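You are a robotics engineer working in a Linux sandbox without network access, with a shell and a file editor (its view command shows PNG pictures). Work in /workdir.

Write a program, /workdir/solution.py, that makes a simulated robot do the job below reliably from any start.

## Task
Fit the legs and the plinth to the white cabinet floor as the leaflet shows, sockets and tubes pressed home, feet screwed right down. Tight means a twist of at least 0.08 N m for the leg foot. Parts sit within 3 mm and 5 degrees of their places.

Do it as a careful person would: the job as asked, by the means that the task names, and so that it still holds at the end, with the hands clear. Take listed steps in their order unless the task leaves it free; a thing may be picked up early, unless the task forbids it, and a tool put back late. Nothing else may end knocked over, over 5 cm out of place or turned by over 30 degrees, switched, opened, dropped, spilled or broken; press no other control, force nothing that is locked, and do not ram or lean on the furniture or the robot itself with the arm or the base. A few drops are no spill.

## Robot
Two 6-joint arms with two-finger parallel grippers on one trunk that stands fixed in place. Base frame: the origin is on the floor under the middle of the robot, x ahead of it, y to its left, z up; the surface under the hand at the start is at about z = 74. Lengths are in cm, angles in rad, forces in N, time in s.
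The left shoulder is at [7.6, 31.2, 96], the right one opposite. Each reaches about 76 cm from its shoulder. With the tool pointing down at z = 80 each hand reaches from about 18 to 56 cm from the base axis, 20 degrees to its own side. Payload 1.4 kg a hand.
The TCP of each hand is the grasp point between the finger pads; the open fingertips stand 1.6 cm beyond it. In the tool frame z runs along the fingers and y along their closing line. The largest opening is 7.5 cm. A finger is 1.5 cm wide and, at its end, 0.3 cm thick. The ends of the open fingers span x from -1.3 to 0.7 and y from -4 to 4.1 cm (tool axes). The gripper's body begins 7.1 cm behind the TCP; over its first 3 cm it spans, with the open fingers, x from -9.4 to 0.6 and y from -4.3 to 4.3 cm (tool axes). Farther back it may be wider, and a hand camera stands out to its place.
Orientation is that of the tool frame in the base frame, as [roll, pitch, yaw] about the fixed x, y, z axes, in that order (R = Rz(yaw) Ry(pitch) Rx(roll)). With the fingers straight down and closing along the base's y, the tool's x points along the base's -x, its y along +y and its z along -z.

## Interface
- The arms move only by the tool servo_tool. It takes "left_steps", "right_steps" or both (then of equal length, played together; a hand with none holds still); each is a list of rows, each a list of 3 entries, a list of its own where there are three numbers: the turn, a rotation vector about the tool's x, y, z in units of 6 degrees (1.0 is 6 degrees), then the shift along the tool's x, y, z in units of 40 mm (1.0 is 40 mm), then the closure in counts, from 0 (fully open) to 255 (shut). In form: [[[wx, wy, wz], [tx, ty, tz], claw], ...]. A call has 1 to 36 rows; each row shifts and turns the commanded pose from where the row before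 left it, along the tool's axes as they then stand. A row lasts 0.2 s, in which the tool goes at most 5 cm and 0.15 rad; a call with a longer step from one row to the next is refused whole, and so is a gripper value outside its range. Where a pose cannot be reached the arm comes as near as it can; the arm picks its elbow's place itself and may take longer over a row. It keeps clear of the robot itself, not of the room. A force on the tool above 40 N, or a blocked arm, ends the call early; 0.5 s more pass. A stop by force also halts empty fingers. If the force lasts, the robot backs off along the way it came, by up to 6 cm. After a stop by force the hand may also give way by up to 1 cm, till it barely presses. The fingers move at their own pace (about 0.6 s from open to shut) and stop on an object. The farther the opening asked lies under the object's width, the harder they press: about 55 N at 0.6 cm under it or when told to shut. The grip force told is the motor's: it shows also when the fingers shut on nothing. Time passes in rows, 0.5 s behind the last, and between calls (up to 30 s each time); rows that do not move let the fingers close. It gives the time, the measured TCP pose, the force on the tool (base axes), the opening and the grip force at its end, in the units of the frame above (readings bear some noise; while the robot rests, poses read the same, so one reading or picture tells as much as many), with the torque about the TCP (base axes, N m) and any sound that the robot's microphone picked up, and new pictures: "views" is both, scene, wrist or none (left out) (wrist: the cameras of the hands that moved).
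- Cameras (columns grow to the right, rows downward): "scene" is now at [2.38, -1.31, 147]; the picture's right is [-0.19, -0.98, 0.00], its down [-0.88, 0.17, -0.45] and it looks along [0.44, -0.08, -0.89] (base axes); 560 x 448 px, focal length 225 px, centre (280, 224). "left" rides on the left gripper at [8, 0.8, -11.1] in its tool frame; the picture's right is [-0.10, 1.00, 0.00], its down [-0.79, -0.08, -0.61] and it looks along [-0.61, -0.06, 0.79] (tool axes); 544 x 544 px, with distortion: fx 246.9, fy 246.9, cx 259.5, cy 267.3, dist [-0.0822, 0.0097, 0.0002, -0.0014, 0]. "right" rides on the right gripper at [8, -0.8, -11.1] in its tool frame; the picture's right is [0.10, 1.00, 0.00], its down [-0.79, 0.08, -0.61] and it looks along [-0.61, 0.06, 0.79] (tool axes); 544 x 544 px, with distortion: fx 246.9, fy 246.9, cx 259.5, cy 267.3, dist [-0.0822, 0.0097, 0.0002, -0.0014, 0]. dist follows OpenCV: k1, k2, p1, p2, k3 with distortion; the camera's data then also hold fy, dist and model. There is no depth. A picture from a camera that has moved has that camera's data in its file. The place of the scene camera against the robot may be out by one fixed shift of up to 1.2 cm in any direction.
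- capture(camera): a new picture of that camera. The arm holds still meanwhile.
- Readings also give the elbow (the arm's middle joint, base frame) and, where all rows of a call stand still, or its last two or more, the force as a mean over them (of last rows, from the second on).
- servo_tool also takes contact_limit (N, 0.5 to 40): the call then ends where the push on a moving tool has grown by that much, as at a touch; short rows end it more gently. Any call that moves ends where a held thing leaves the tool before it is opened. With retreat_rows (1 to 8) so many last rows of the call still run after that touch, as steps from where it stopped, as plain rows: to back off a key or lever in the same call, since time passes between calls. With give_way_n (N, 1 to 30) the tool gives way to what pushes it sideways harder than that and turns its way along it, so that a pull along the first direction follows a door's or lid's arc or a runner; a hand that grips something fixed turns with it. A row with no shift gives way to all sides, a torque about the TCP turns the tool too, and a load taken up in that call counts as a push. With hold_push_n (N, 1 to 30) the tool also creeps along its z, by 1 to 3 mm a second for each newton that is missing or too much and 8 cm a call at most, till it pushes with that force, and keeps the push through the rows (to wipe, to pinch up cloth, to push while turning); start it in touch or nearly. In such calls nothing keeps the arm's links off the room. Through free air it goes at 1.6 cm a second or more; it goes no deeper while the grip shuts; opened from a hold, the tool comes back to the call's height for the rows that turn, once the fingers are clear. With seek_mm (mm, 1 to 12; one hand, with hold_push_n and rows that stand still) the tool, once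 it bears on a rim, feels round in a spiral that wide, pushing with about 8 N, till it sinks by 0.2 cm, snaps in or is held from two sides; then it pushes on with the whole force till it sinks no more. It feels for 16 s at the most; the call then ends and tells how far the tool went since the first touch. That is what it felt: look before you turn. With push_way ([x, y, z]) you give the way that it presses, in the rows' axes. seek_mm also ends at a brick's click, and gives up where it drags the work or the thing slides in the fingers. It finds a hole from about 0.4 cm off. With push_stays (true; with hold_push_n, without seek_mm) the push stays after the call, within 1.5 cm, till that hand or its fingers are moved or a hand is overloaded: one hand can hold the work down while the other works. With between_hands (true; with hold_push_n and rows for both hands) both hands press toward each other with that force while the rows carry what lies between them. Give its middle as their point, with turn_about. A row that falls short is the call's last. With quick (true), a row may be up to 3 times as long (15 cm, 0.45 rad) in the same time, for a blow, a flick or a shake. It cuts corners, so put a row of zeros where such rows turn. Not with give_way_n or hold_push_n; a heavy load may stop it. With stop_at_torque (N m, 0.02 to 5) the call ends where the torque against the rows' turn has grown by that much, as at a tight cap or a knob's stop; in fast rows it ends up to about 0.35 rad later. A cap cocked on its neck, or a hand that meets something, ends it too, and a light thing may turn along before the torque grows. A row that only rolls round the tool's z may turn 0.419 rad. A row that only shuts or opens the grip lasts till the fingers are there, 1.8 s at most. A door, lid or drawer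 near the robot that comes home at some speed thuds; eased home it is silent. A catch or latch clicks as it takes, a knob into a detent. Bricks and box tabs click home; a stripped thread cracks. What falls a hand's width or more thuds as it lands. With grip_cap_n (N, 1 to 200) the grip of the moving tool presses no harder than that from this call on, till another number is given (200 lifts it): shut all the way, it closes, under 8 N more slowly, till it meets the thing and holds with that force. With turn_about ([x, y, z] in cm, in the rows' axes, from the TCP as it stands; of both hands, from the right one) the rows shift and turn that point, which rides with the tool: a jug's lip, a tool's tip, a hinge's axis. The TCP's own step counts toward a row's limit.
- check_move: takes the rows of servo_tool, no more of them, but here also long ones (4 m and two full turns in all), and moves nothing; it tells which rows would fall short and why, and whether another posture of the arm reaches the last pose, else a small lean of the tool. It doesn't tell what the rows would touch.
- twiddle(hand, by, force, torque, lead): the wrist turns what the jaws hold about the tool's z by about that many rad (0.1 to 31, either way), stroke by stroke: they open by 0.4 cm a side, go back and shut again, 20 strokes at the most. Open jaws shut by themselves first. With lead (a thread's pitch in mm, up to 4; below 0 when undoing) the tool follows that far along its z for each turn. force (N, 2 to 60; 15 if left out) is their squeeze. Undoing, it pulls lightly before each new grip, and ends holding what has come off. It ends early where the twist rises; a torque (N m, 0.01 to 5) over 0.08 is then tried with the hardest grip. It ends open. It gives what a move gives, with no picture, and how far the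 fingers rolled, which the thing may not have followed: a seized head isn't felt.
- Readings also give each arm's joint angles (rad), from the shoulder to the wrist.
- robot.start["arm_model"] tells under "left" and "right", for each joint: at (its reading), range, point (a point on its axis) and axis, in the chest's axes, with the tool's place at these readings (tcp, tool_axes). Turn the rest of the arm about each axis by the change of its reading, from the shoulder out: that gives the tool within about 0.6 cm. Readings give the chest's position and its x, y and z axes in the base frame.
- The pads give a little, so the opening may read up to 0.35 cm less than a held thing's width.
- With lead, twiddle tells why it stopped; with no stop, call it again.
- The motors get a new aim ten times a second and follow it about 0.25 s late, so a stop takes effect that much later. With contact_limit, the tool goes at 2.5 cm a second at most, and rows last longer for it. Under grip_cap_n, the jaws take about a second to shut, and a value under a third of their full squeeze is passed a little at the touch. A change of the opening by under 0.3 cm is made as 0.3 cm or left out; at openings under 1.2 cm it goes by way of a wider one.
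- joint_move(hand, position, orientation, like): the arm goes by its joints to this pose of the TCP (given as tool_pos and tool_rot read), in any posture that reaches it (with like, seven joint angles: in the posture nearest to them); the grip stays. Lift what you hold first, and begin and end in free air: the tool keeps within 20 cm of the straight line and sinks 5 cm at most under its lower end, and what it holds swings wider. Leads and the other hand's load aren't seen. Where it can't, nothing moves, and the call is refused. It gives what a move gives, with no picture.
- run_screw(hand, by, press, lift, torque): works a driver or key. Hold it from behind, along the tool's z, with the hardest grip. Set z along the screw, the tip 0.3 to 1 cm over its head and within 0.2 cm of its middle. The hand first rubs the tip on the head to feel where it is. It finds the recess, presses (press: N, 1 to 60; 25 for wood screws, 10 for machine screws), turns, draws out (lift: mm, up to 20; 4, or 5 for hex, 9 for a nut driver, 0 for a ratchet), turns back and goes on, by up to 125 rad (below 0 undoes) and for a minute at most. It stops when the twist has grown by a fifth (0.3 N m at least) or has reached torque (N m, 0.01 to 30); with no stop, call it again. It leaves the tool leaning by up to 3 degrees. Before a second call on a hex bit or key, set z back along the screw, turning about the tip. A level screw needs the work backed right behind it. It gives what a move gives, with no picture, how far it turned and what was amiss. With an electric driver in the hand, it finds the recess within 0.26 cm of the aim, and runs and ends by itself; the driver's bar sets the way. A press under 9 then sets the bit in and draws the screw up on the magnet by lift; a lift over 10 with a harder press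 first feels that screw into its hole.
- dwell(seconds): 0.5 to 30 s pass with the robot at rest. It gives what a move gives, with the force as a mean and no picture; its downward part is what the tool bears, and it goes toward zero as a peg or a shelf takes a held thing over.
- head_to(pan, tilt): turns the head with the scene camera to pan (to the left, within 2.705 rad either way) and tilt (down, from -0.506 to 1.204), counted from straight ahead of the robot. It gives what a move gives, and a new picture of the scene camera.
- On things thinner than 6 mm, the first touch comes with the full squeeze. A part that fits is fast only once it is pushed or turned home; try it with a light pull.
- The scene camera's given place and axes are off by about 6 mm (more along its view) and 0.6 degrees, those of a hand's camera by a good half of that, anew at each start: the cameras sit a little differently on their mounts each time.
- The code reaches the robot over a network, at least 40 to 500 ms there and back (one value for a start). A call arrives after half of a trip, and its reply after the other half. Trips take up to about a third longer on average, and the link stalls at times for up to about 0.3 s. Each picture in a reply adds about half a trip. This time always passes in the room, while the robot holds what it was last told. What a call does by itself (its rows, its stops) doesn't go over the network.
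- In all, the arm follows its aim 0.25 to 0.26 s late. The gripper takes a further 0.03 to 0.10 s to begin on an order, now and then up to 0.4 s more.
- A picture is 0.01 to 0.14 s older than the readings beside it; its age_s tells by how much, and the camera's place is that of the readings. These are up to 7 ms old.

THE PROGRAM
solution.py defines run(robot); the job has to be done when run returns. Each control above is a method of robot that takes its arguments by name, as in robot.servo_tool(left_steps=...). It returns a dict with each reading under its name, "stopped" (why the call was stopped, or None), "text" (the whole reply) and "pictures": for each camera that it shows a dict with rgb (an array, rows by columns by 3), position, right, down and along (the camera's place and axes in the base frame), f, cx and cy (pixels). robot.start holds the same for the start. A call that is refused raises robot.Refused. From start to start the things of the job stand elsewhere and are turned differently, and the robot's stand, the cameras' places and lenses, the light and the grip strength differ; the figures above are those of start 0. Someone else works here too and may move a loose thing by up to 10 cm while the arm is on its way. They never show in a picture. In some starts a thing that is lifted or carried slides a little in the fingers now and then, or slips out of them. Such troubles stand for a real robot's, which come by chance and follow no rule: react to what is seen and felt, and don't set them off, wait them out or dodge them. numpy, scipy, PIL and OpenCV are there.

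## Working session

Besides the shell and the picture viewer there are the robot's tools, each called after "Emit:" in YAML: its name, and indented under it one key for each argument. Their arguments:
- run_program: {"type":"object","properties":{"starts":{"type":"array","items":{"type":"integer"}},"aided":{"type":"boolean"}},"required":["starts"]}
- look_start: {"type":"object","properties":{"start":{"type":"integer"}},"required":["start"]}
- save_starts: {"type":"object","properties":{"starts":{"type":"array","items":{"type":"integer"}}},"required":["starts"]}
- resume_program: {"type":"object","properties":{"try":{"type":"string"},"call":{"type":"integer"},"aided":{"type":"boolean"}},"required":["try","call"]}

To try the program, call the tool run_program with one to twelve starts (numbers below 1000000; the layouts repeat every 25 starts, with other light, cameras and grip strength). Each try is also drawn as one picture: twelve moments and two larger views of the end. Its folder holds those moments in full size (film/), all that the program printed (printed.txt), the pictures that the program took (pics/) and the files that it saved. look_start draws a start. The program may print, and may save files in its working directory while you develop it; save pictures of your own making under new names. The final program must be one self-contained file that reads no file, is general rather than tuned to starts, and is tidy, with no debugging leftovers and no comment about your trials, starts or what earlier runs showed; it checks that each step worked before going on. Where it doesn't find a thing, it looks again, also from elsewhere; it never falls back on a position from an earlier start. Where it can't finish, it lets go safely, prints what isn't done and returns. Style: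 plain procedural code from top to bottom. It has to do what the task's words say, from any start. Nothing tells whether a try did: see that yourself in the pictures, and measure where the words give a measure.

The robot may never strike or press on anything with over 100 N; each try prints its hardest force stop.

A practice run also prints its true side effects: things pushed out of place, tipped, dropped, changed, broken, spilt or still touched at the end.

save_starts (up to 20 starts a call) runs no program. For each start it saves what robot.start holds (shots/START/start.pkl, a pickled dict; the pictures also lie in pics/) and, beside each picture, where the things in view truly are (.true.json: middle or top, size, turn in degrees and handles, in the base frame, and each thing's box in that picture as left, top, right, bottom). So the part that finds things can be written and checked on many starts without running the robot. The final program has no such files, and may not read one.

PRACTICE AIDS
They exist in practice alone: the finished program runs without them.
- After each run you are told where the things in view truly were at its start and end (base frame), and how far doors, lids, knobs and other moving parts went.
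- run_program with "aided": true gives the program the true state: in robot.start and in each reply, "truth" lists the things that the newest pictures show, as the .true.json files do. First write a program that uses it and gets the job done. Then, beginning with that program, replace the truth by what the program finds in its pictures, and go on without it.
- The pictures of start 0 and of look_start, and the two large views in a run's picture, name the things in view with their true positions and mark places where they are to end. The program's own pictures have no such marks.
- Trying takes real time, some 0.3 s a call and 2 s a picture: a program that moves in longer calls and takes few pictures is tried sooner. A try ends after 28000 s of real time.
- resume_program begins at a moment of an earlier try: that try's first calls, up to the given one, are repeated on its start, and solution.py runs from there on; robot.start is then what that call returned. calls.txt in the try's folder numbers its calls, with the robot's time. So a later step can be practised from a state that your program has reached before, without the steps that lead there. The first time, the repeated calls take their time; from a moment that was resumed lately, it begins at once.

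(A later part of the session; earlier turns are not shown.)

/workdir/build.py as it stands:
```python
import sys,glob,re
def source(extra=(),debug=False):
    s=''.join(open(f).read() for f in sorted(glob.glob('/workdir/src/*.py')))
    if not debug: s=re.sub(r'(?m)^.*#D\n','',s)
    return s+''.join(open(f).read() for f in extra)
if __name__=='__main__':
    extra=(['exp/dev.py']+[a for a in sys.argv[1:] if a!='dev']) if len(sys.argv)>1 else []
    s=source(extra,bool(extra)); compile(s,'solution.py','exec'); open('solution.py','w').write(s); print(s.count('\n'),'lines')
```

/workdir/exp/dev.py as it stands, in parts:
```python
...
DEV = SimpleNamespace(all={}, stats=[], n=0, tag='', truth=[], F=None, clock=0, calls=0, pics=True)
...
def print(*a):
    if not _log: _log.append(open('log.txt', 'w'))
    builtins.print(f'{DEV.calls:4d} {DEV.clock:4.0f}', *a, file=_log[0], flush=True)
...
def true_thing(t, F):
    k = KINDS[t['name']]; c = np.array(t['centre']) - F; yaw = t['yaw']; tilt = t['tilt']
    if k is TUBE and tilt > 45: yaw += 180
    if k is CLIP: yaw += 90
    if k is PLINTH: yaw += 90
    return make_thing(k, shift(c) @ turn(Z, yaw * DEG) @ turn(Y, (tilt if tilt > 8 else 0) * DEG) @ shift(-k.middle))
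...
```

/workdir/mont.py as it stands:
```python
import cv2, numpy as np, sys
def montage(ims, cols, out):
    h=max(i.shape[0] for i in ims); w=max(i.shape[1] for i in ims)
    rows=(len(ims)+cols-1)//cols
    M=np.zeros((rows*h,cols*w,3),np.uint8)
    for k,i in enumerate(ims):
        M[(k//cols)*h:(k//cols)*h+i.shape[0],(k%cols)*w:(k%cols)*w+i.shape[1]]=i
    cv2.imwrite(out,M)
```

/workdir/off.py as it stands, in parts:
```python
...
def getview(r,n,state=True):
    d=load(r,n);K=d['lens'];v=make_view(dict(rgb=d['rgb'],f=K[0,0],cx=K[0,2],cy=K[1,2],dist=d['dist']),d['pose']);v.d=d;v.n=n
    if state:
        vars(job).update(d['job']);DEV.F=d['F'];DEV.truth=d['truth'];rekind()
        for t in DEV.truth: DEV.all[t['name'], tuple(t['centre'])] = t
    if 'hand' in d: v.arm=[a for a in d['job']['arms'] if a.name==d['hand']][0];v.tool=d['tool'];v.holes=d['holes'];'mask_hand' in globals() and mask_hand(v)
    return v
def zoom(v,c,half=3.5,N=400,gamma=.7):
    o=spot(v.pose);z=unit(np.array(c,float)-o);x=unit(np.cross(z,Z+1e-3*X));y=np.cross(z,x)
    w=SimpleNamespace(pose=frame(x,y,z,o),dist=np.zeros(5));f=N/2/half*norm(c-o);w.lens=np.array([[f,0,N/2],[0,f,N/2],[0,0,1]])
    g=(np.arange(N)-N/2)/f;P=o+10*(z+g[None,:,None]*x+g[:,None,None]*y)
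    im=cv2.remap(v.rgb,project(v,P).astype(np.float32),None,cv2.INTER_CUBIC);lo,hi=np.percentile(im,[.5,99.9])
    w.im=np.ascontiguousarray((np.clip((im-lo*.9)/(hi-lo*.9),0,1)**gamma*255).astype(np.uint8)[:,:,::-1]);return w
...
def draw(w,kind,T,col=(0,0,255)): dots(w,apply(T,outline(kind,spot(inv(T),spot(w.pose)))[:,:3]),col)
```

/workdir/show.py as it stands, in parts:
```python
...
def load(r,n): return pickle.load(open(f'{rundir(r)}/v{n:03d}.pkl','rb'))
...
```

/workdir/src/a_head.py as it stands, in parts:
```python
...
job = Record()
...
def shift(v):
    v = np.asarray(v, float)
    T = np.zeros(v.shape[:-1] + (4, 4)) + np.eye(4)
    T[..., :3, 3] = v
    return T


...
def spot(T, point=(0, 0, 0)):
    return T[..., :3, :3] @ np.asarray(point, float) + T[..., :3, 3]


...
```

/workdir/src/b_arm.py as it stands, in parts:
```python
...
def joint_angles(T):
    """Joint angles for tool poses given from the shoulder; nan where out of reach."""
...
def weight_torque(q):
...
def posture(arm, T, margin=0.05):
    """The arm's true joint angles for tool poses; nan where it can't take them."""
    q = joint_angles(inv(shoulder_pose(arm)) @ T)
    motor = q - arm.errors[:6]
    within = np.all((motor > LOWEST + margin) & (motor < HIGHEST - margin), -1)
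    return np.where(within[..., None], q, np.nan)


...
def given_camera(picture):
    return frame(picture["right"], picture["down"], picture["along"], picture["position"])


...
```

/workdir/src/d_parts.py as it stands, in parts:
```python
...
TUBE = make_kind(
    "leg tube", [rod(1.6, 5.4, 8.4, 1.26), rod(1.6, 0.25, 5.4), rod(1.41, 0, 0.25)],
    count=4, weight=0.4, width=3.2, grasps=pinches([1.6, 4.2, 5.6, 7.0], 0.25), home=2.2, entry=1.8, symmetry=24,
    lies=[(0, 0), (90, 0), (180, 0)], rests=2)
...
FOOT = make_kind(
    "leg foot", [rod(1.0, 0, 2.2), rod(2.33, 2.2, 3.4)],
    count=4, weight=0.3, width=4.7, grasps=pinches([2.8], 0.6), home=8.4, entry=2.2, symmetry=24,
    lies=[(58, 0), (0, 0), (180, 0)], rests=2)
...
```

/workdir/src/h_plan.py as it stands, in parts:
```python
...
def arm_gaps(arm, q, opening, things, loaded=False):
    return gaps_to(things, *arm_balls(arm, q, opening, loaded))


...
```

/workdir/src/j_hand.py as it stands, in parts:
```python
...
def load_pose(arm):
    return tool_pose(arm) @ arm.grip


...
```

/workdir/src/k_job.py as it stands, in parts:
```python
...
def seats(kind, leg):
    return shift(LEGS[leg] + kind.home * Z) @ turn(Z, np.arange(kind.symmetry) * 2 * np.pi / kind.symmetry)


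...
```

```bash
cd /workdir && cut -c1-170 runs/022_start3/log.txt | awk '($1>=113 && $1<=160) || ($1>=215 && $1<=228) || ($1>=240 && $1<=345) || ($1>=459 && $1<=472)' | grep -v "closer\|SURVEY"
```

```text
 113  410 take leg tube [ 9. 24.  2.] left slant 50 moves 1 cost 8
 115  423   close v40 0.85 cover 0.69 cal 2 0.93 1 [0.4 -0.6 -0.0 | 0.0 -0.0 -0.9] <0.0 -0.4 -0.1 y-73 t90/90>
 118  429   shut 3.13 [1.7 -0.5 0.1 | -0.2 -0.2 -0.1]
 120  438   in hand v41 cal 4 0.86 2 still 0.82 [0.5 -0.6 -1.3 | 0.0 -0.0 -0.0] <-0.0 -1.5 0.2 y-150 t1/1> slid 0.88 [-0.2 -0.3 -2.1 | 0.1 0.6 0.2] <-0.3 -1.3 -0.7 y-150 
 120  438   hover slant 41 v41 q [-0.93  1.05 -0.59  0.96  0.7   1.67]
 124  447     land [0. 0.] [0.  2.2 0.1] [1.3 2.8 -1.1 | 1.5 -1.7 -0.9] <-0.0 -3.0 -0.0 y-151 t3/0> 
 129  457     land [0. 0.] [0.6 3.6 0.2] [1.5 4.1 -1.2 | 1.6 -1.5 -1.2] <-0.0 -4.0 -0.0 y-151 t3/0> 
 134  467     land [0. 0.] [ 1.2  4.  -0.1] [2.2 4.2 -1.1 | 1.4 -1.2 -1.0] <-2.0 -5.0 -0.0 y-151 t2/0> 
 139  477     land [0. 0.] [ 2.   5.6 -0.2] [2.7 5.1 0.2 | 0.6 -1.5 -0.8] <-2.0 -6.0 -0.0 y-150 t2/0> 
 144  487     land [0. 0.] [ 1.4  6.3 -0. ] [1.6 5.9 1.5 | -0.3 -1.1 -0.8] <-0.0 -7.0 -0.0 y-151 t1/0> 
 149  497     land [0. 0.] [0.6 5.7 0. ] [1.0 5.1 1.0 | 0.3 -1.5 -0.5] <-0.0 -6.0 -0.0 y-150 t1/0> 
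 151  500   in hand v42 cal 4 0.85 4 still 0.83 [0.1 0.2 -0.6 | 0.0 -0.0 -0.0] <-0.4 -0.9 -0.2 y-151 t3/4> slid 0.85 [0.2 0.1 -0.9 | -0.1 -0.1 -0.1] <-0.3 -1.0 -0.5 y-151
 155  509     land [0. 0.] [ 1.5  4.  -0.8] [2.2 4.2 -2.4 | 1.4 -1.9 -1.2] <-1.0 -4.0 -0.0 y-151 t2/0> 
 160  519     land [0. 0.] [-1.4  2.  -0.9] [-0.8 2.1 -1.9 | 1.2 -1.6 -0.5] <2.0 -2.0 -0.0 y-150 t2/0> 
 217  633     land [0. 0.] [-0.8  4.7 -1. ] [0.6 3.4 0.1 | -0.1 -1.4 -0.8] <-0.0 -5.0 -0.0 y-150 t1/0> 
 222  643     land [0. 0.] [-0.9  3.6 -0.8] [0.1 3.0 -1.6 | 0.8 -1.2 -0.9] <1.0 -4.0 -0.0 y-151 t1/0> 
 227  653     land [0. 0.] [-0.   0.3 -2.4] [1.1 -0.8 -16.6 | -0.4 0.4 -0.4] <-1.0 -1.0 17.0 y-150 t2/0> 
 228  654     9N [0.0 -1.7 0.2 | -0.0 -0.2 -0.4]  11.4 <-1.0 -1.0 -1.0 y-150 t1/0>
 240  693   in hand v47 cal 2 0.81 5 still 0.71 [-0.9 0.4 -1.0 | -0.0 -0.0 0.4] <-0.7 -0.5 -0.6 y-91 t0/0> slid 0.72 [-0.4 0.2 -1.6 | -0.6 -1.0 0.3] <-0.5 -0.5 -1.1 y-91 
 240  693   hover slant 0 v47 q [ 0.1   0.92 -0.71  1.36 -0.    0.38]
 243  698     land [0. 0.] [ 0.9 -1.   0.9] [0.6 -0.6 0.0 | 0.3 -0.1 0.1] <-0.5 0.0 -1.0 y-91 t0/0> 
 247  705     land [-0.2  0.3] [ 1.3 -1.1  1.6] [1.0 -1.0 0.2 | -0.0 -0.2 0.2] <-0.5 0.0 -1.0 y-91 t0/0> 
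 252  714     land [-0.2  0.3] [ 0.4 -0.7  0.2] [0.5 -1.0 0.0 | 0.1 -0.1 0.1] <-0.5 0.0 -1.0 y-91 t0/0> 
 256  721     land [-0.2  0.3] [ 0.6 -0.9  0.3] [0.1 -1.1 -0.5 | 0.1 -0.1 0.2] <-0.5 0.0 0.0 y-91 t0/0> 
 260  728     land [-0.2  0.3] [ 1.7 -1.   0.1] [1.6 -1.5 -0.0 | -0.1 -0.4 0.1] <-1.5 1.0 -1.0 y-91 t1/0> 
 264  734     land [-0.2  0.3] [ 0.5 -1.3  2.1] [2.2 -0.7 0.3 | -0.0 -0.5 0.0] <-2.5 0.0 -1.0 y-91 t0/0> 
 266  737   in hand v48 cal 2 0.84 1 still 0.68 [0.1 -0.1 0.0 | -0.0 -0.0 0.1] <-0.2 -1.3 -0.4 y-91 t0/0> slid 0.69 [0.6 -0.2 -0.5 | -0.5 -1.0 0.0] <-0.0 -1.2 -0.8 y-91 t
 269  743     land [-0.2  0.3] [0.9 0.5 1.4] [-0.5 0.3 -15.6 | -0.1 0.6 0.1] <0.5 -1.0 16.0 y-91 t1/0> 
 271  747     7N [0.8 -0.8 0.6 | 0.1 -0.0 -0.1]  4.8 <0.5 0.0 -0.0 y-91 t0/0>
 274  753   SET plinth clip 0 fast True v49 0.72 [-0.4 -0.1 -0.8 | 0.2 0.2 -1.0] <0.5 0.0 -0.0 y-91 t0/0>
 274  753 take plinth clip [ 17. -33.   2.] right slant 30 moves 1 cost 7
 275  758   close v50 0.64 cover 0.84 cal 0 0.00 0 [0.3 0.3 -0.0 | 0.0 0.0 2.1] <0.2 -0.5 -0.0 y-69 t0/0>
 278  764   shut 3.89 [-1.7 2.1 -3.1 | 0.2 0.3 0.2]
 280  772   in hand v51 cal 0 0.83 4 still 0.62 [0.6 -0.1 -0.2 | 0.0 0.0 -0.0] <-0.3 -0.5 0.0 y-91 t0/0> slid 0.63 [-0.6 0.1 0.4 | -0.0 1.1 0.1] <-1.2 -0.3 0.4 y-91 t0/1>
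 280  772   hover slant 30 v51 q [ 0.63  0.76 -0.38  0.84 -0.4   0.84]
 283  778     land [0. 0.] [ 0.5 -0.6 -1.2] [0.1 -1.4 -12.0 | -0.2 0.0 0.1] <0.5 1.0 12.0 y-91 t0/0> 
 285  782     7N [0.7 -0.1 0.7 | 0.3 -0.2 -0.1]  5.6 <0.5 0.0 -0.0 y-92 t0/0>
 288  788   SET plinth clip 1 fast True v52 0.87 [-0.3 -0.5 -0.7 | 0.2 0.3 -0.0] <0.5 0.0 -0.0 y-92 t0/0>
 288  788 take leg foot [  4. -33.   2.] right slant 0 moves 1 cost 4
 289  794   close v53 0.40 cover 0.95 cal 0 0.84 1 [-1.3 -1.3 -0.0 | -2.8 1.1 0.8] <-1.0 -0.4 -0.0 y-168 t0/3>
 292  801   shut 4.74 [0.5 -0.8 1.6 | -0.1 0.1 -0.0]
 294  809   in hand v54 cal 7 0.81 1 still 0.53 [-0.5 -0.6 -0.2 | 0.0 0.0 0.0] <0.1 -0.8 -0.8 y-80 t4/0> slid 0.54 [-0.6 -0.4 -0.3 | 0.4 0.3 0.0] <0.1 -0.7 -0.9 y-80 t4/1
 294  809   hover slant 0 v54 q [ 0.21  0.79 -0.51  1.3  -0.   -1.08]
 297  814     land [0. 0.] [-0.8 -1.9 -0.7] [0.8 -2.4 3.2 | 0.1 -0.1 -0.1] <-1.0 2.0 -3.0 y-80 t4/0> 
 301  821     land [0. 0.] [-0.6 -0.3  0.7] [-0.0 -0.4 1.9 | 0.1 0.0 0.1] <-1.0 0.0 -2.0 y-80 t4/0> 
 303  825   SET leg foot 0 fast False v55 0.33 [-0.0 0.4 25.3 | -0.8 0.5 0.1] <-0.0 0.0 -12.0 y-79 t0/0>
 303  825 SETBACK the leg foot does not sit on its seat
 322  938 take leg foot [-18. -21.   2.] right slant 10 moves 1 cost 5
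 324  976   close v68 0.55 cover 0.96 cal 4 0.93 1 [-1.2 1.0 0.0 | 1.2 1.5 -0.4] <-0.7 -0.4 -0.0 y170 t0/2>
 328  986   shut 4.58 [-0.9 -0.0 -0.7 | 0.0 0.2 0.0]
 330  992   in hand v69 cal 0 0.80 0 still 0.52 [-0.1 0.3 0.1 | -0.0 -0.0 0.0] <-0.6 0.6 0.0 y-178 t4/1> slid 0.54 [-0.2 0.5 0.3 | 0.4 -0.2 0.1] <-0.8 0.7 0.2 y-178 t4/1>
 330  992   hover slant 11 v69 q [ 0.11  0.7  -0.39  1.14 -0.15  0.9 ]
 333  998     land [0. 0.] [ 5.8 -1.3 22.6] [6.2 -0.9 24.0 | 0.0 -1.3 0.1] <-1.0 -1.0 10.0 y-79 t0/0> 
 337 1005     land [0. 0.] [ 6.2 -1.6 22.6] [6.6 -1.5 24.0 | 0.0 -1.4 0.2] <-1.0 -1.0 10.0 y-79 t0/0> 
 341 1012     land [0. 0.] [ 5.5 -1.5 21.7] [7.0 -1.8 24.0 | 0.1 -1.5 0.3] <-1.0 -1.0 10.0 y-79 t0/0> 
 345 1019     land [0. 0.] [ 6.1 -1.2 21.4] [7.8 -1.8 23.7 | 0.0 -1.4 0.2] <-1.0 -1.0 10.0 y-79 t0/0> 
 459 1226   in hand v74 cal 0 0.77 1 still 0.49 [0.2 -0.2 -0.2 | -0.0 -0.0 0.0] <0.7 -1.1 -1.4 y-179 t2/1> slid 0.58 [2.2 -2.3 -2.0 | -1.6 -1.8 0.1] <2.2 -2.6 -3.3 y-179 
 459 1226 SETBACK the leg foot does not go onto its seat
 459 1226 take leg foot [  8. -51.   2.] right slant 30 moves 1 cost 5
 460 1232   close v75 0.38 cover 0.80 cal 0 0.00 0 [3.6 6.0 0.0 | -4.5 -4.5 -0.1] 
 464 1241   shut 4.6 [-1.2 10.5 -12.0 | 3.2 -0.1 0.9]
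 466 1250   in hand v76 cal 0 0.87 4 still 0.48 [1.7 -1.1 -1.6 | -0.0 0.0 -0.0]  slid 0.69 [-1.4 -0.0 -0.0 | -0.7 4.8 0.8] 
 466 1250   hover slant 28 v76 q [ 0.62  0.72 -0.25  0.68 -0.28  0.58]
 470 1260     land [0. 0.] [-2.2  3.  -1.4] [-1.6 3.0 -0.3 | 0.5 0.1 -0.2]  
 472 1264   SET leg foot 1 fast False v77 0.32 [-0.1 -0.7 19.7 | 0.8 0.3 -0.0] 
 472 1264 SETBACK the leg foot does not sit on its seat
```

```bash
cd /workdir && cut -c1-170 runs/022_start19/log.txt | grep -v "  close \|  shut \|in hand\|  land \|closer" | head -60; cat show.py; cat off.py
```

```text
  31  154 SURVEY v18 [4, 4, 2, 4, 1] mouth [2.71 0.9  2.37 7.14] [('blo', -8.0, -29.0), ('lea', 27.0, 5.0), ('rac', 0.0, -42.0)] [-21.46 -65.13]
  31  154 take leg socket [-14.  25.   2.] right slant 20 moves 1 cost 8
  33  169 SETBACK the leg socket is not where it was
  50  250 SURVEY v31 [4, 4, 2, 4, 1] mouth [2.38 0.75 2.69 8.03] [('blo', -8.0, -29.0), ('lea', 27.0, 5.0), ('rac', 0.0, -42.0)] [-21.46 -65.13]
  50  250 take leg socket [-10.  31.   2.] right slant 30 moves 1 cost 10
  59  282   hover slant 30 v33 q [ 0.09  0.88 -0.3   0.5  -0.01  0.01]
  63  290     21N [1.6 -0.8 2.0 | -0.1 -0.1 -0.0]  20.0 <-0.0 0.0 -0.3 y-180 t2/0>
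  66  295   SET leg socket 0 fast False v34 0.78 [0.6 0.1 -0.3 | -0.1 -0.3 -0.0] <-0.0 0.0 -0.3 y-180 t1/0>
  70  308     tips 14N slant 10 open 4.68 [-0.6 1.0 0.3 | -0.1 -0.2 0.3] snap 11.4 <-0.0 0.0 -0.3 y-180 t0/0>
  71  309     tips 29N slant 10 open 4.68 [-5.1 1.2 -5.9 | -0.1 1.1 0.3] snap 26.8 <-0.0 0.0 0.7 y-180 t0/0>
  72  311     tips 0N slant 10 open 4.68 [-1.5 2.8 -2.7 | -0.0 0.5 0.5] snap 2.7 <-0.0 0.0 0.7 y-180 t0/0>
  73  313 take leg socket [-1. 23.  2.] right slant 40 moves 1 cost 10
  79  334   hover slant 40 v36 q [ 0.51  1.05 -0.53  0.46 -0.28  0.33]
  83  341     21N [2.4 -0.7 1.3 | -0.1 -0.2 -0.4] snap 21.4 <-0.0 0.0 0.7 y0 t0/0>
  86  346   SET leg socket 1 fast True v37 0.72 [0.5 -0.1 -0.7 | -0.2 0.6 -0.2] <-0.0 0.0 0.7 y0 t0/0>
  86  346 take leg tube [ 8. 31.  4.] left slant 30 moves 2 cost 10
  97  383 take leg tube [-8.  0.  6.] right slant 20 moves 1 cost 5
  99  396 take leg tube [-8.  0.  6.] right slant 20 moves 1 cost 5
 105  412   hover slant 20 v42 q [ 0.09  1.08 -0.91  1.09  0.01  0.01]
 110  422     9N [0.9 -0.3 2.5 | 0.2 -0.1 0.0]  7.1 <1.0 1.0 -1.0 y-68 t1/0>
 111  423     14N [0.9 -0.1 2.3 | 0.2 -0.0 0.1]  13.9 <1.0 1.0 -1.0 y-68 t1/0>
 112  424     19N [1.3 0.4 2.1 | -0.2 -0.1 0.0] snap 18.6 <1.0 0.0 -0.0 y-68 t1/0>
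 115  430   SET leg tube 0 fast True v43 0.81 [0.2 0.1 -1.2 | -0.0 0.8 0.0] <1.0 0.0 -0.0 y-68 t0/0>
 115  430 take leg tube [ 7. 43.  2.] left slant 30 moves 1 cost 11
 123  458   hover slant 61 v45 q [-0.4   0.96 -0.48  0.21 -0.76  0.56]
 127  465     9N [0.1 -0.6 2.6 | -0.1 -0.4 -0.0]  6.6 <-0.0 1.0 -1.0 y93 t2/0>
 128  466     14N [-1.0 1.0 0.4 | -0.0 0.2 0.0]  14.4 <-0.0 1.0 -1.0 y93 t2/0>
 129  468     19N [-2.3 -0.7 -1.1 | -0.1 -0.0 -0.2]  17.6 <-0.0 1.0 -1.0 y93 t2/0>
 132  473   SET leg tube 1 fast False v46 0.76 [0.1 0.0 0.6 | 0.9 0.0 -0.0] <-0.0 0.0 -1.0 y90 t0/0>
 136  483     tips 14N slant -40 open 2.54 [2.0 -1.5 1.1 | -0.5 -0.5 -0.2]  15.7 <-1.0 1.0 -1.0 y90 t2/0>
 137  484     tips 29N slant -40 open 2.54 [-2.4 -1.0 -8.0 | 0.3 0.9 -0.5] snap 22.2 <-0.0 0.0 -0.0 y90 t0/0>
 138  487     tips 0N slant -40 open 2.54 [-0.6 -0.6 -0.2 | 0.3 0.4 -0.2] snap 3.1 <-0.0 0.0 -0.0 y90 t0/0>
 139  488 take plinth clip [ 11. -24.   2.] right slant 30 moves 2 cost 19
 152  534 take plinth clip [-8.  0.  4.] right slant 20 moves 1 cost 7
 158  553   hover slant 19 v50 q [ 0.08  1.18 -1.19  1.29  0.02  0.  ]
 173  582     7N [0.9 -0.3 0.8 | -0.1 -0.2 0.1]  4.9 <0.5 0.0 -0.0 y-90 t0/0>
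 176  587   SET plinth clip 0 fast True v51 0.80 [-0.4 0.2 -0.3 | -0.0 0.4 0.0] <0.5 0.0 -0.0 y-90 t0/0>
 176  587 SETBACK there is no plinth clip that can be taken
 192  657 SURVEY v62 [2, 2, 1, 4, 1] mouth [0.64 3.73] [('blo', -8.0, -29.0), ('lea', 27.0, 5.0), ('rac', 0.0, -42.0)] [-21.46 -65.13]
 192  657 SETBACK there is no plinth clip that can be taken
 192  657 take leg foot [-20. -19.   2.] right slant 30 moves 1 cost 5
 199  682   hover slant 30 v64 q [ 0.14  0.92 -0.71  0.98 -0.28  0.53]
 204  692   SET leg foot 0 fast False v65 0.19 [-0.4 -0.5 23.2 | 1.1 -1.2 0.0] <13.0 -2.0 -22.0 y68 t0/0>
 204  692 SETBACK the leg foot does not sit on its seat
 220  770 SURVEY v76 [2, 2, 1, 3, 1] mouth [0.56 3.71] [('blo', -8.0, -29.0), ('lea', 27.0, 5.0), ('rac', 0.0, -42.0)] [-21.46 -65.13]
 220  770 take leg foot [-20.   2.   2.] right slant 30 moves 1 cost 5
 227  795   hover slant 30 v78 q [ 0.14  0.9  -0.67  0.95 -0.28  0.53]
 232  804   SET leg foot 0 fast False v79 0.18 [0.3 0.1 18.3 | 0.9 0.1 -0.0] 
 232  804 SETBACK the leg foot does not sit on its seat
 232  804 take leg foot [  5. -10.  12.] right slant 39 moves 1 cost 6
 233  809 SETBACK the leg foot is not where it was
 249  891 SURVEY v91 [2, 2, 1, 3, 1] mouth [0.87 3.73] [('blo', -8.0, -29.0), ('lea', 27.0, 5.0), ('rac', 0.0, -42.0)] [-21.46 -65.13]
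 249  891 take leg foot [-19. -31.   2.] right slant 40 moves 1 cost 6
 256  918   hover slant 40 v93 q [ 0.47  0.93 -0.63  0.63 -0.09  0.08]
 261  928   SET leg foot 1 fast False v94 0.28 [-0.2 -0.0 20.3 | 0.1 -0.3 -0.0] 
 261  928 SETBACK the leg foot does not sit on its seat
import pickle,sys,cv2,glob,numpy as np
from mont import montage
import types
if 'rec' not in sys.modules:
    sys.modules['rec']=types.ModuleType('rec');sys.modules['rec'].Record=type('Record',(types.SimpleNamespace,),{})
def rundir(r): return sorted(glob.glob(f'/workdir/runs/{r}*'))[-1]
def load(r,n): return pickle.load(open(f'{rundir(r)}/v{n:03d}.pkl','rb'))
def img(r,n,crop=True):
    d=load(r,n);im=d['rgb'][:,:,::-1]
    if 'hand' in d: im=im[::-1,::-1][140 if crop else 0:]
    im=im.copy();cv2.putText(im,f"{n} {d['tag']}",(5,16),0,.5,(0,0,255));return im
if __name__=='__main__':
    montage([img(sys.argv[1],int(n)) for n in sys.argv[2:]],3,'v/a.png')
import build,pickle,json,time,sys,glob
from show import load,rundir,img,montage
import builtins
exec(build.source(['exp/dev.py'],True));print=builtins.print
job.bench=[];np.set_printoptions(precision=2,suppress=True,linewidth=200)
def getview(r,n,state=True):
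    d=load(r,n);K=d['lens'];v=make_view(dict(rgb=d['rgb'],f=K[0,0],cx=K[0,2],cy=K[1,2],dist=d['dist']),d['pose']);v.d=d;v.n=n
    if state:
        vars(job).update(d['job']);DEV.F=d['F'];DEV.truth=d['truth'];rekind()
        for t in DEV.truth: DEV.all[t['name'], tuple(t['centre'])] = t
    if 'hand' in d: v.arm=[a for a in d['job']['arms'] if a.name==d['hand']][0];v.tool=d['tool'];v.holes=d['holes'];'mask_hand' in globals() and mask_hand(v)
    return v
def zoom(v,c,half=3.5,N=400,gamma=.7):
    o=spot(v.pose);z=unit(np.array(c,float)-o);x=unit(np.cross(z,Z+1e-3*X));y=np.cross(z,x)
    w=SimpleNamespace(pose=frame(x,y,z,o),dist=np.zeros(5));f=N/2/half*norm(c-o);w.lens=np.array([[f,0,N/2],[0,f,N/2],[0,0,1]])
    g=(np.arange(N)-N/2)/f;P=o+10*(z+g[None,:,None]*x+g[:,None,None]*y)
    im=cv2.remap(v.rgb,project(v,P).astype(np.float32),None,cv2.INTER_CUBIC);lo,hi=np.percentile(im,[.5,99.9])
    w.im=np.ascontiguousarray((np.clip((im-lo*.9)/(hi-lo*.9),0,1)**gamma*255).astype(np.uint8)[:,:,::-1]);return w
def dots(w,P,col=(0,0,255)):
    for u in project(w,np.array(P,float).reshape(-1,3)): cv2.circle(w.im,tuple((np.clip(u,-1e4,1e4)*16).astype(int).tolist()),12,col,-1,cv2.LINE_AA,4)
def ortho(v,z,x0,x1,y0,y1,ppc,grid=5):
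    xs=np.arange(x1,x0,-1/ppc);ys=np.arange(y1,y0,-1/ppc)
    im=sample(v.rgb,project(v,plane_grid(xs,ys,z)));im=np.ascontiguousarray(((im/255).clip(0,1)**.75*255).astype(np.uint8)[:,:,::-1])
    for x in np.arange(np.ceil(x0/grid)*grid,x1,grid):
        cv2.putText(im,'%g'%x,(0,int((x1-x)*ppc)+4),0,.35,(255,0,0))
        for y in np.arange(np.ceil(y0/grid)*grid,y1,grid): cv2.circle(im,(int(round((y1-y)*ppc)),int(round((x1-x)*ppc))),1,(0,0,255),-1)
    for y in np.arange(np.ceil(y0/grid)*grid,y1,grid): cv2.putText(im,'%g'%y,(int((y1-y)*ppc)-10,10),0,.35,(255,0,0))
    return im

def draw(w,kind,T,col=(0,0,255)): dots(w,apply(T,outline(kind,spot(inv(T),spot(w.pose)))[:,:3]),col)
```

```bash
cd /workdir
cut -c1-220 runs/022_start19/log.txt | awk '($1>=192 && $1<=204) || ($1>=220 && $1<=232)|| ($1>=249)' | grep -v "closer\|SURVEY"; cat zv.py; python3 - <<'E'
from off import *
ims=[]
for r,n,c in [('022_start3',54,[5.2,-10.5,13]),('022_start3',55,[5.2,-10.5,11]),('022_start19',63,[-20,-19,2]),('022_start19',64,[5.2,-10.5,13]),('022_start19',65,[5.2,-10.5,11]),('022_start19',79,[5.2,-10.5,11])]:
    v=getview(r,n); ims.append(zoom(v,np.array(c),5).im)
montage(ims,3,'v/a.png')
E
```

```text
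 192  657 SETBACK there is no plinth clip that can be taken
 192  657 take leg foot [-20. -19.   2.] right slant 30 moves 1 cost 5
 194  669   close v63 0.58 cover 0.84 cal 0 0.82 0 [-0.7 -0.4 -0.0 | -1.2 1.3 -0.1] <1.7 -0.0 -0.0 y134 t0/2>
 197  675   shut 4.65 [0.9 0.3 -0.3 | 0.1 -0.1 0.3]
 199  682   in hand v64 cal 0 0.82 1 still 0.50 [1.0 0.3 -0.5 | 0.0 0.0 -0.1] <0.5 0.8 0.5 y67 t2/0> slid 0.61 [5.6 -2.4 -2.5 | -1.1 -2.2 0.2] <4.4 -1.6 -1.5 y67 t2/3>
 199  682   hover slant 30 v64 q [ 0.14  0.92 -0.71  0.98 -0.28  0.53]
 202  688     land [0. 0.] [-1.9  0.2 -1.8] [-6.7 0.0 1.5 | -0.4 1.3 0.2] <12.0 -2.0 -3.0 y68 t2/0> 
 204  692   SET leg foot 0 fast False v65 0.19 [-0.4 -0.5 23.2 | 1.1 -1.2 0.0] <13.0 -2.0 -22.0 y68 t0/0>
 204  692 SETBACK the leg foot does not sit on its seat
 220  770 take leg foot [-20.   2.   2.] right slant 30 moves 1 cost 5
 222  782   close v77 0.57 cover 0.84 cal 3 0.94 3 [-1.1 -0.7 0.0 | -0.5 1.1 0.1] <0.2 -1.5 0.0 y-115 t0/1>
 225  789   shut 4.68 [-0.2 -0.3 -0.4 | -0.0 0.1 -0.0]
 227  795   in hand v78 cal 0 0.80 3 still 0.54 [0.8 0.4 -0.2 | -0.0 0.0 -0.1] <-0.6 1.4 0.6 y174 t1/0> slid 0.66 [5.5 -2.5 -2.2 | -0.7 -1.4 0.1] <3.6 -1.3 -1.4 y174 t1/1>
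 227  795   hover slant 30 v78 q [ 0.14  0.9  -0.67  0.95 -0.28  0.53]
 230  801     land [0. 0.] [-0.8  0.7 -1. ] [-3.2 1.1 -1.0 | 0.1 0.7 0.2] <7.0 -2.0 0.0 y174 t1/0> 
 232  804   SET leg foot 0 fast False v79 0.18 [0.3 0.1 18.3 | 0.9 0.1 -0.0] 
 232  804 SETBACK the leg foot does not sit on its seat
 232  804 take leg foot [  5. -10.  12.] right slant 39 moves 1 cost 6
 249  891 take leg foot [-19. -31.   2.] right slant 40 moves 1 cost 6
 251  904   close v92 0.63 cover 0.89 cal 0 0.86 3 [1.0 -0.1 -0.0 | -0.2 0.1 -0.3] 
 254  911   shut 4.59 [-0.2 0.6 0.2 | 0.1 -0.3 -0.1]
 256  918   in hand v93 cal 0 0.84 4 still 0.49 [1.2 0.2 -0.7 | -0.0 -0.0 -0.0]  slid 0.63 [-3.3 -1.1 0.0 | -0.5 1.4 -0.1] 
 256  918   hover slant 40 v93 q [ 0.47  0.93 -0.63  0.63 -0.09  0.08]
 259  924     land [0. 0.] [ 1.2 -0.7 -0. ] [-0.5 -0.8 1.4 | -0.1 0.3 0.0]  
 261  928   SET leg foot 1 fast False v94 0.28 [-0.2 -0.0 20.3 | 0.1 -0.3 -0.0] 
 261  928 SETBACK the leg foot does not sit on its seat
from off import *
# zv.py RUN half n n n : zoom on the TCP
ims=[]
for n in sys.argv[3:]:
    v=getview(sys.argv[1],int(n));w=zoom(v,spot(v.tool,[0,0,2]),float(sys.argv[2]),400,.7)
    cv2.putText(w.im,f"{n} c{v.d['call']} {v.d['tag']}",(5,16),0,.5,(0,0,255));ims.append(w.im)
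montage(ims,4 if len(ims)>6 or len(ims)==4 else min(3,len(ims)),'v/a.png')
```

View /workdir/v/a.png

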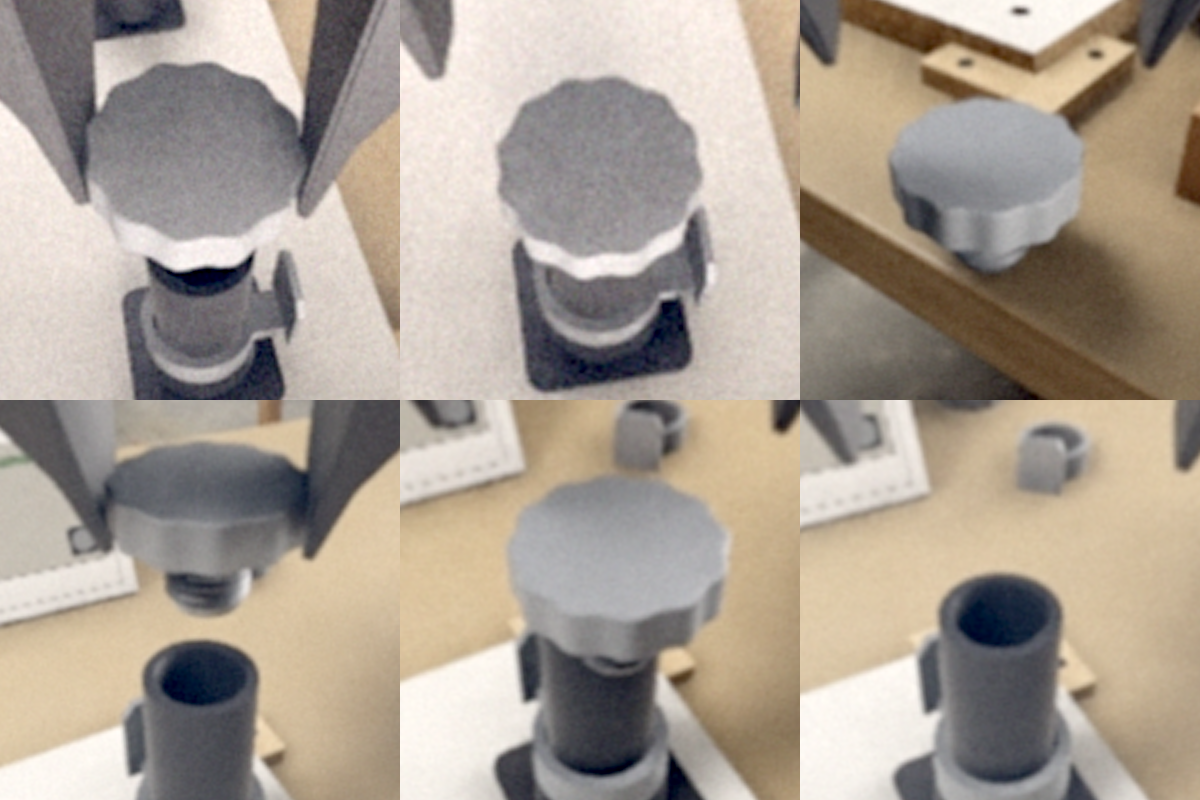

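```bash
cd /workdir && python3 - <<'E'
from off import *
ims=[]
for r,n,c in [('022_start3',54,[5.2,-10.5,16]),('022_start3',55,[5.2,-10.5,11]),('022_start19',63,[-20,-19,2]),('022_start19',64,[5.2,-10.5,14]),('022_start19',78,[5.2,-10.5,14]),('022_start19',77,[-20,2,2])]:
    v=getview(r,n)
    t=min([t for t in DEV.truth if t['name']=='leg foot'],key=lambda t:norm(t['centre']-DEV.F-c)); print(t['centre']-DEV.F,{k:t[k] for k in t if k not in('centre','name')})
    P=true_thing(t,DEV.F).pose
    w=zoom(v,spot(P,FOOT.middle),3.2,480); draw(w,FOOT,P); ims.append(w.im)
montage(ims,3,'v/a.png')
E
```

```text
[  5.  -10.6  14. ] {'size': [4.8, 4.8, 3.4], 'yaw': -80.0, 'tilt': 4, 'foot_top_z': [86.1, 90.0]}
[  5.2 -10.5  11.3] {'size': [4.8, 4.8, 3.4], 'yaw': -79.0, 'tilt': 0, 'foot_top_z': [83.6, 87.1]}
[-20.2 -18.6   1.7] {'size': [4.8, 4.8, 3.4], 'yaw': 134.0, 'tilt': 0, 'foot_top_z': [74.0, 77.4]}
[  5.6 -10.9  14.3] {'size': [4.8, 4.8, 3.4], 'yaw': 67.0, 'tilt': 2, 'foot_top_z': [86.5, 90.1]}
[  5.3 -10.6  14.1] {'size': [4.8, 4.8, 3.4], 'yaw': 174.0, 'tilt': 1, 'foot_top_z': [86.4, 89.9]}
[-20.5   1.9   1.7] {'size': [4.8, 4.8, 3.4], 'yaw': -115.0, 'tilt': 0, 'foot_top_z': [74.0, 77.4]}
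```

View /workdir/v/a.png

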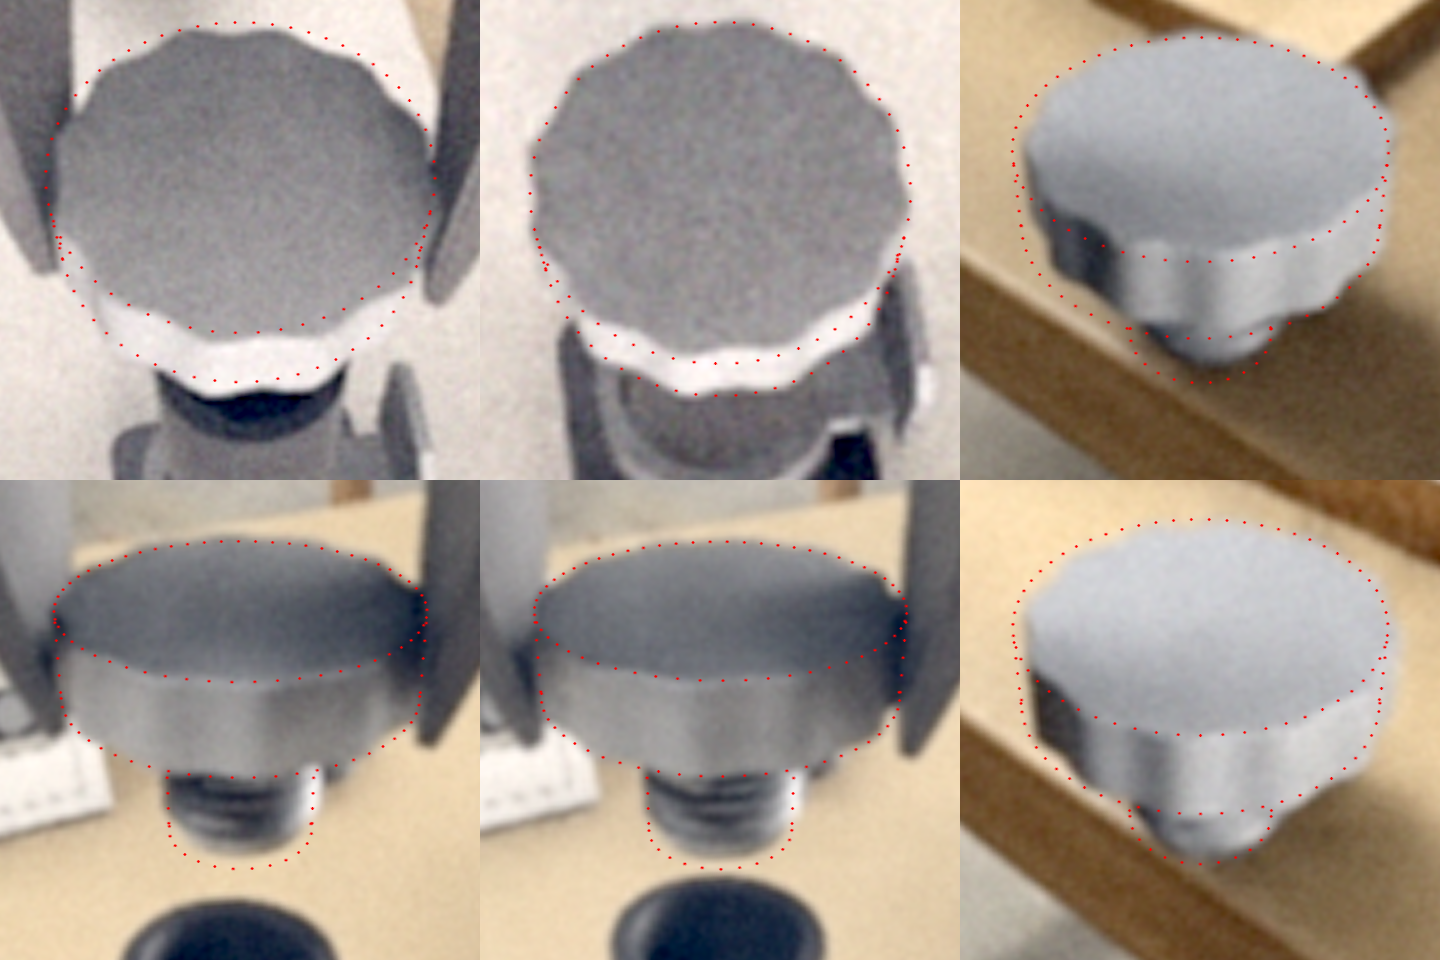

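```bash
cd /workdir && sed -n 120,130p runs/022_start3/calls.txt | cut -c1-250; ls runs/022_start3/pics | sed -n 110,125p; python3 - <<'E'
from off import *
v=getview('022_start3',41); arm=v.arm
print('lag',arm.lag*1000)
goal=max(seats(TUBE,1),key=lambda s:s[:3,0]@load_pose(arm)[:3,0])
T=shift(1.8*Z)@goal@inv(arm.grip)
q,above=posture(arm,shift(np.outer([0,1.2],Z))@T,0); print('q',q,'dq',(q-above)*1000, 'torque',weight_torque(q))
off=arm.q-arm.motor
for f in sorted(glob.glob('runs/022_start3/pics/*left.json')):
    j=json.load(open(f)); P=given_camera(j)@inv(arm.mount); m=joint_angles(inv(arm.root)@P)
    if abs(m+off-q).max()<0.08: print(f[-14:],((m+off-q)*1000).round())
for n in (42,43,44,45): print(getview('022_start3',n).arm.lag*1000)
E
```

```text
120 438.5 s servo_tool
121 441.2 s servo_tool
122 444.3 s servo_tool
123 445.9 s servo_tool
124 447.1 s servo_tool
125 448.3 s servo_tool
126 451.2 s servo_tool
127 454.3 s servo_tool
128 455.9 s servo_tool
129 457.1 s servo_tool
130 458.4 s servo_tool
121_right.png
122_right.json
122_right.png
125_left.json
125_left.png
126_left.json
126_left.png
127_left.json
127_left.png
128_left.json
128_left.png
131_right.json
131_right.png
133_left.json
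133_left.png
135_left.json
lag [[  4.83  -1.54  -3.86  -2.    -0.33 -12.  ]
 [ -5.73  10.16   3.    -7.    -8.81   8.47]]
q [-0.92  1.12 -0.62  0.98  0.67  1.73] dq [ -0.45  16.15  17.23 -33.02   0.04  -0.58] torque [ 0.   12.71  5.07  0.13 -0.39  0.  ]
/152_left.json [ -5. -71.  77. -22.  16.   1.]
/228_left.json [  1. -28.  76. -51.  19.  15.]
/266_left.json [  8.  -6.  71. -74. -18.  13.]
/267_left.json [ -5.   4.  71. -76.  -6.   2.]
/269_left.json [ -1.   8.  68. -74. -10.  -2.]
/270_left.json [ -1.  11.  70. -75. -15.   4.]
[[  4.86  20.    -3.86   3.   -12.   -12.  ]
 [ -0.82   5.16   8.   -12.    -8.81  19.72]]
[[  4.86  20.    -3.86   8.   -12.   -12.  ]
 [  0.34   0.16  13.   -12.    -8.81  18.91]]
[[  4.86  19.86  -3.86  13.   -12.   -12.  ]
 [  0.34  -4.84  18.   -12.    -8.81  20.  ]]
[[  4.86  20.    -3.86  18.   -12.   -12.  ]
 [  0.34  -9.84  20.   -12.    -8.81  20.  ]]
```

```bash
cd /workdir && python3 - <<'E'
from off import *
v=getview('022_start3',41); arm=v.arm
print(load_pose(arm)); print(arm.q, arm.motor, arm.command)
goal=max(seats(TUBE,1),key=lambda s:s[:3,0]@load_pose(arm)[:3,0])
T=shift(1.8*Z)@goal@inv(arm.grip)
q,above=posture(arm,shift(np.outer([0,1.2],Z))@T,0)
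off=arm.q-arm.motor
for f in sorted(glob.glob('runs/022_start3/pics/*left.json')):
    n=int(f.split('/')[-1][:3])
    if 133<=n<=200:
        j=json.load(open(f)); P=given_camera(j)@inv(arm.mount); m=joint_angles(inv(arm.root)@P)
        print(n,((m+off-q)*1000).round(), m)
print(arm_gaps(arm,q[None],3.2,job.things+job.bench).ravel())
E
```

```text
[[-0.87  0.5  -0.02  5.1 ]
 [-0.5  -0.87  0.   10.67]
 [-0.02  0.01  1.    5.85]
 [ 0.    0.    0.    1.  ]]
[-0.93  1.06 -0.58  0.98  0.69  1.73] [-0.93  1.05 -0.59  0.96  0.7   1.67] [-0.93  1.1  -0.63  0.99  0.72  1.65]
133 [  761.  -379.   674.  -883.  -712. -1709.] [-0.16  0.72  0.05  0.07 -0.03 -0.04]
135 [  453.  -943.  1674. -1323.  -614.  -603.] [-0.47  0.16  1.05 -0.37  0.07  1.07]
146 [  721.  -335.   720.  -804. -1429.  -872.] [-0.2   0.77  0.1   0.15 -0.74  0.8 ]
152 [ -5. -71.  77. -22.  16.   1.] [-0.93  1.03 -0.55  0.93  0.7   1.67]
156 [ -5. -32.  92. -67.  33.  17.] [-0.93  1.07 -0.53  0.89  0.72  1.69]
157 [ -10.  -54.  132. -104.   53.   27.] [-0.94  1.05 -0.49  0.85  0.74  1.7 ]
162 [ -2. -41. 109. -78.  31.  26.] [-0.93  1.06 -0.51  0.88  0.72  1.7 ]
163 [  -7.  -54.  131. -100.   52.   34.] [-0.93  1.05 -0.49  0.85  0.74  1.7 ]
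167 [  3. -36.  95. -67.  23.  25.] [-0.92  1.06 -0.53  0.89  0.71  1.69]
168 [ -5. -54. 129. -99.  51.  34.] [-0.93  1.05 -0.49  0.86  0.74  1.7 ]
173 [  6. -57. 127. -93.  20.  23.] [-0.92  1.04 -0.5   0.86  0.71  1.69]
174 [  -1.  -67.  150. -117.   42.   31.] [-0.93  1.03 -0.47  0.84  0.73  1.7 ]
178 [  10.  -77.  155. -112.    3.   27.] [-0.92  1.02 -0.47  0.84  0.69  1.7 ]
179 [   5.  -90.  181. -136.   14.   31.] [-0.92  1.01 -0.44  0.82  0.7   1.7 ]
183 [  5. -63. 135. -95.  17.  17.] [-0.92  1.04 -0.49  0.86  0.7   1.69]
184 [  -2.  -73.  160. -120.   36.   24.] [-0.93  1.03 -0.46  0.83  0.72  1.69]
185 [   1. -137.  180. -127.   43.   41.] [-0.93  0.96 -0.44  0.83  0.73  1.71]
190 [ -1. -48. 124. -96.  33.  28.] [-0.93  1.05 -0.5   0.86  0.72  1.7 ]
191 [  -8.  -59.  144. -115.   55.   33.] [-0.93  1.04 -0.48  0.84  0.74  1.7 ]
195 [ -8. -34.  94. -62.  29.   4.] [-0.93  1.07 -0.53  0.89  0.72  1.67]
196 [-13. -48. 118. -86.  54.  14.] [-0.94  1.05 -0.5   0.87  0.74  1.68]
200 [  6. -49. 109. -77.  13.  22.] [-0.92  1.05 -0.51  0.88  0.7   1.69]
[4. 4. 4. 4. 4. 4. 4. 4. 4. 4. 4. 4. 4. 4. 4. 4. 4. 4. 4. 4. 4.]
```

```bash
cd /workdir && cp -r src src_bak5 && cat simplan.py && python3 - <<'E'
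import json,glob
for s in range(25):
    T=[t for f in glob.glob(f'shots/{s}/pics/*.true.json') for t in (lambda d: d if isinstance(d,list) else d.get('things',d))(json.load(open(f)))]
    p=[t for t in T if t['name']=='plinth board'][0]
    print(s,(p['centre'][0]+.5,round(p['centre'][1]+41.6)),end='; ')
E
```

```text
import build,pickle,json,time,sys,glob,builtins
exec(build.source(['exp/dev.py']));print=builtins.print
for s in map(int,sys.argv[1:]) if sys.argv[1:] else range(25):
    th={}
    for f in glob.glob(f'shots/{s}/pics/*.true.json'):
        for t in json.load(open(f))['things']: th[(t['name'],tuple(t['centre']))]=t
    pl=[t for t in th.values() if t['name']=='plinth board'][0];F=np.array([pl['centre'][0]+.5,pl['centre'][1]+41.6,74])
    job.robot=SimpleNamespace(start=pickle.load(open(f'shots/{s}/start.pkl','rb')));job.arms=[make_arm('left',1),make_arm('right',-1)]
    for a in job.arms: a.shoulder=shift(-F)@a.root
    job.things=[true_thing(t,F) for t in th.values() if t['name'] in KINDS];job.bench=true_bench(F)
    out=[];t0=time.time()
    for kind,n in ((SOCKET,4),(TUBE,4),(CLIP,2),(FOOT,4),(PLINTH,1)):
        out.append('|')
        for leg in range(n):
            G=true_goals(kind,leg);C=sorted([t for t in job.things if t.kind is kind and not t.fitted],key=lambda t:middle(t)[0])
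            for t in C:
                p=plan_carry(t,G)
                if p: out.append(f'{p.moves}{p.arm.name[0]}{p.cost:.0f}');break
            else:
                if not C: out.append('?');continue
                out.append('X(%.0f,%.0f)'%tuple((middle(t)+F)[:2]))
            t.pose=G[0];t.fitted=True
    print(s,F[:2],' '.join(out),'%.0fs'%(time.time()-t0),flush=True)
0 (49.5, -14); 1 (44.5, 1); 2 (49.5, -4); 3 (44.5, -14); 4 (44.5, -9); 5 (44.5, -9); 6 (44.5, -14); 7 (54.5, -14); 8 (44.5, -4); 9 (39.5, -14); 10 (39.5, 1); 11 (49.5, -4); 12 (39.5, -19); 13 (39.5, -14); 14 (49.5, -14); 15 (44.5, -4); 16 (54.5, -14); 17 (49.5, -14); 18 (49.5, 1); 19 (54.5, -14); 20 (49.5, -9); 21 (44.5, -14); 22 (39.5, -14); 23 (44.5, -14); 24 (49.5, -9); 
```

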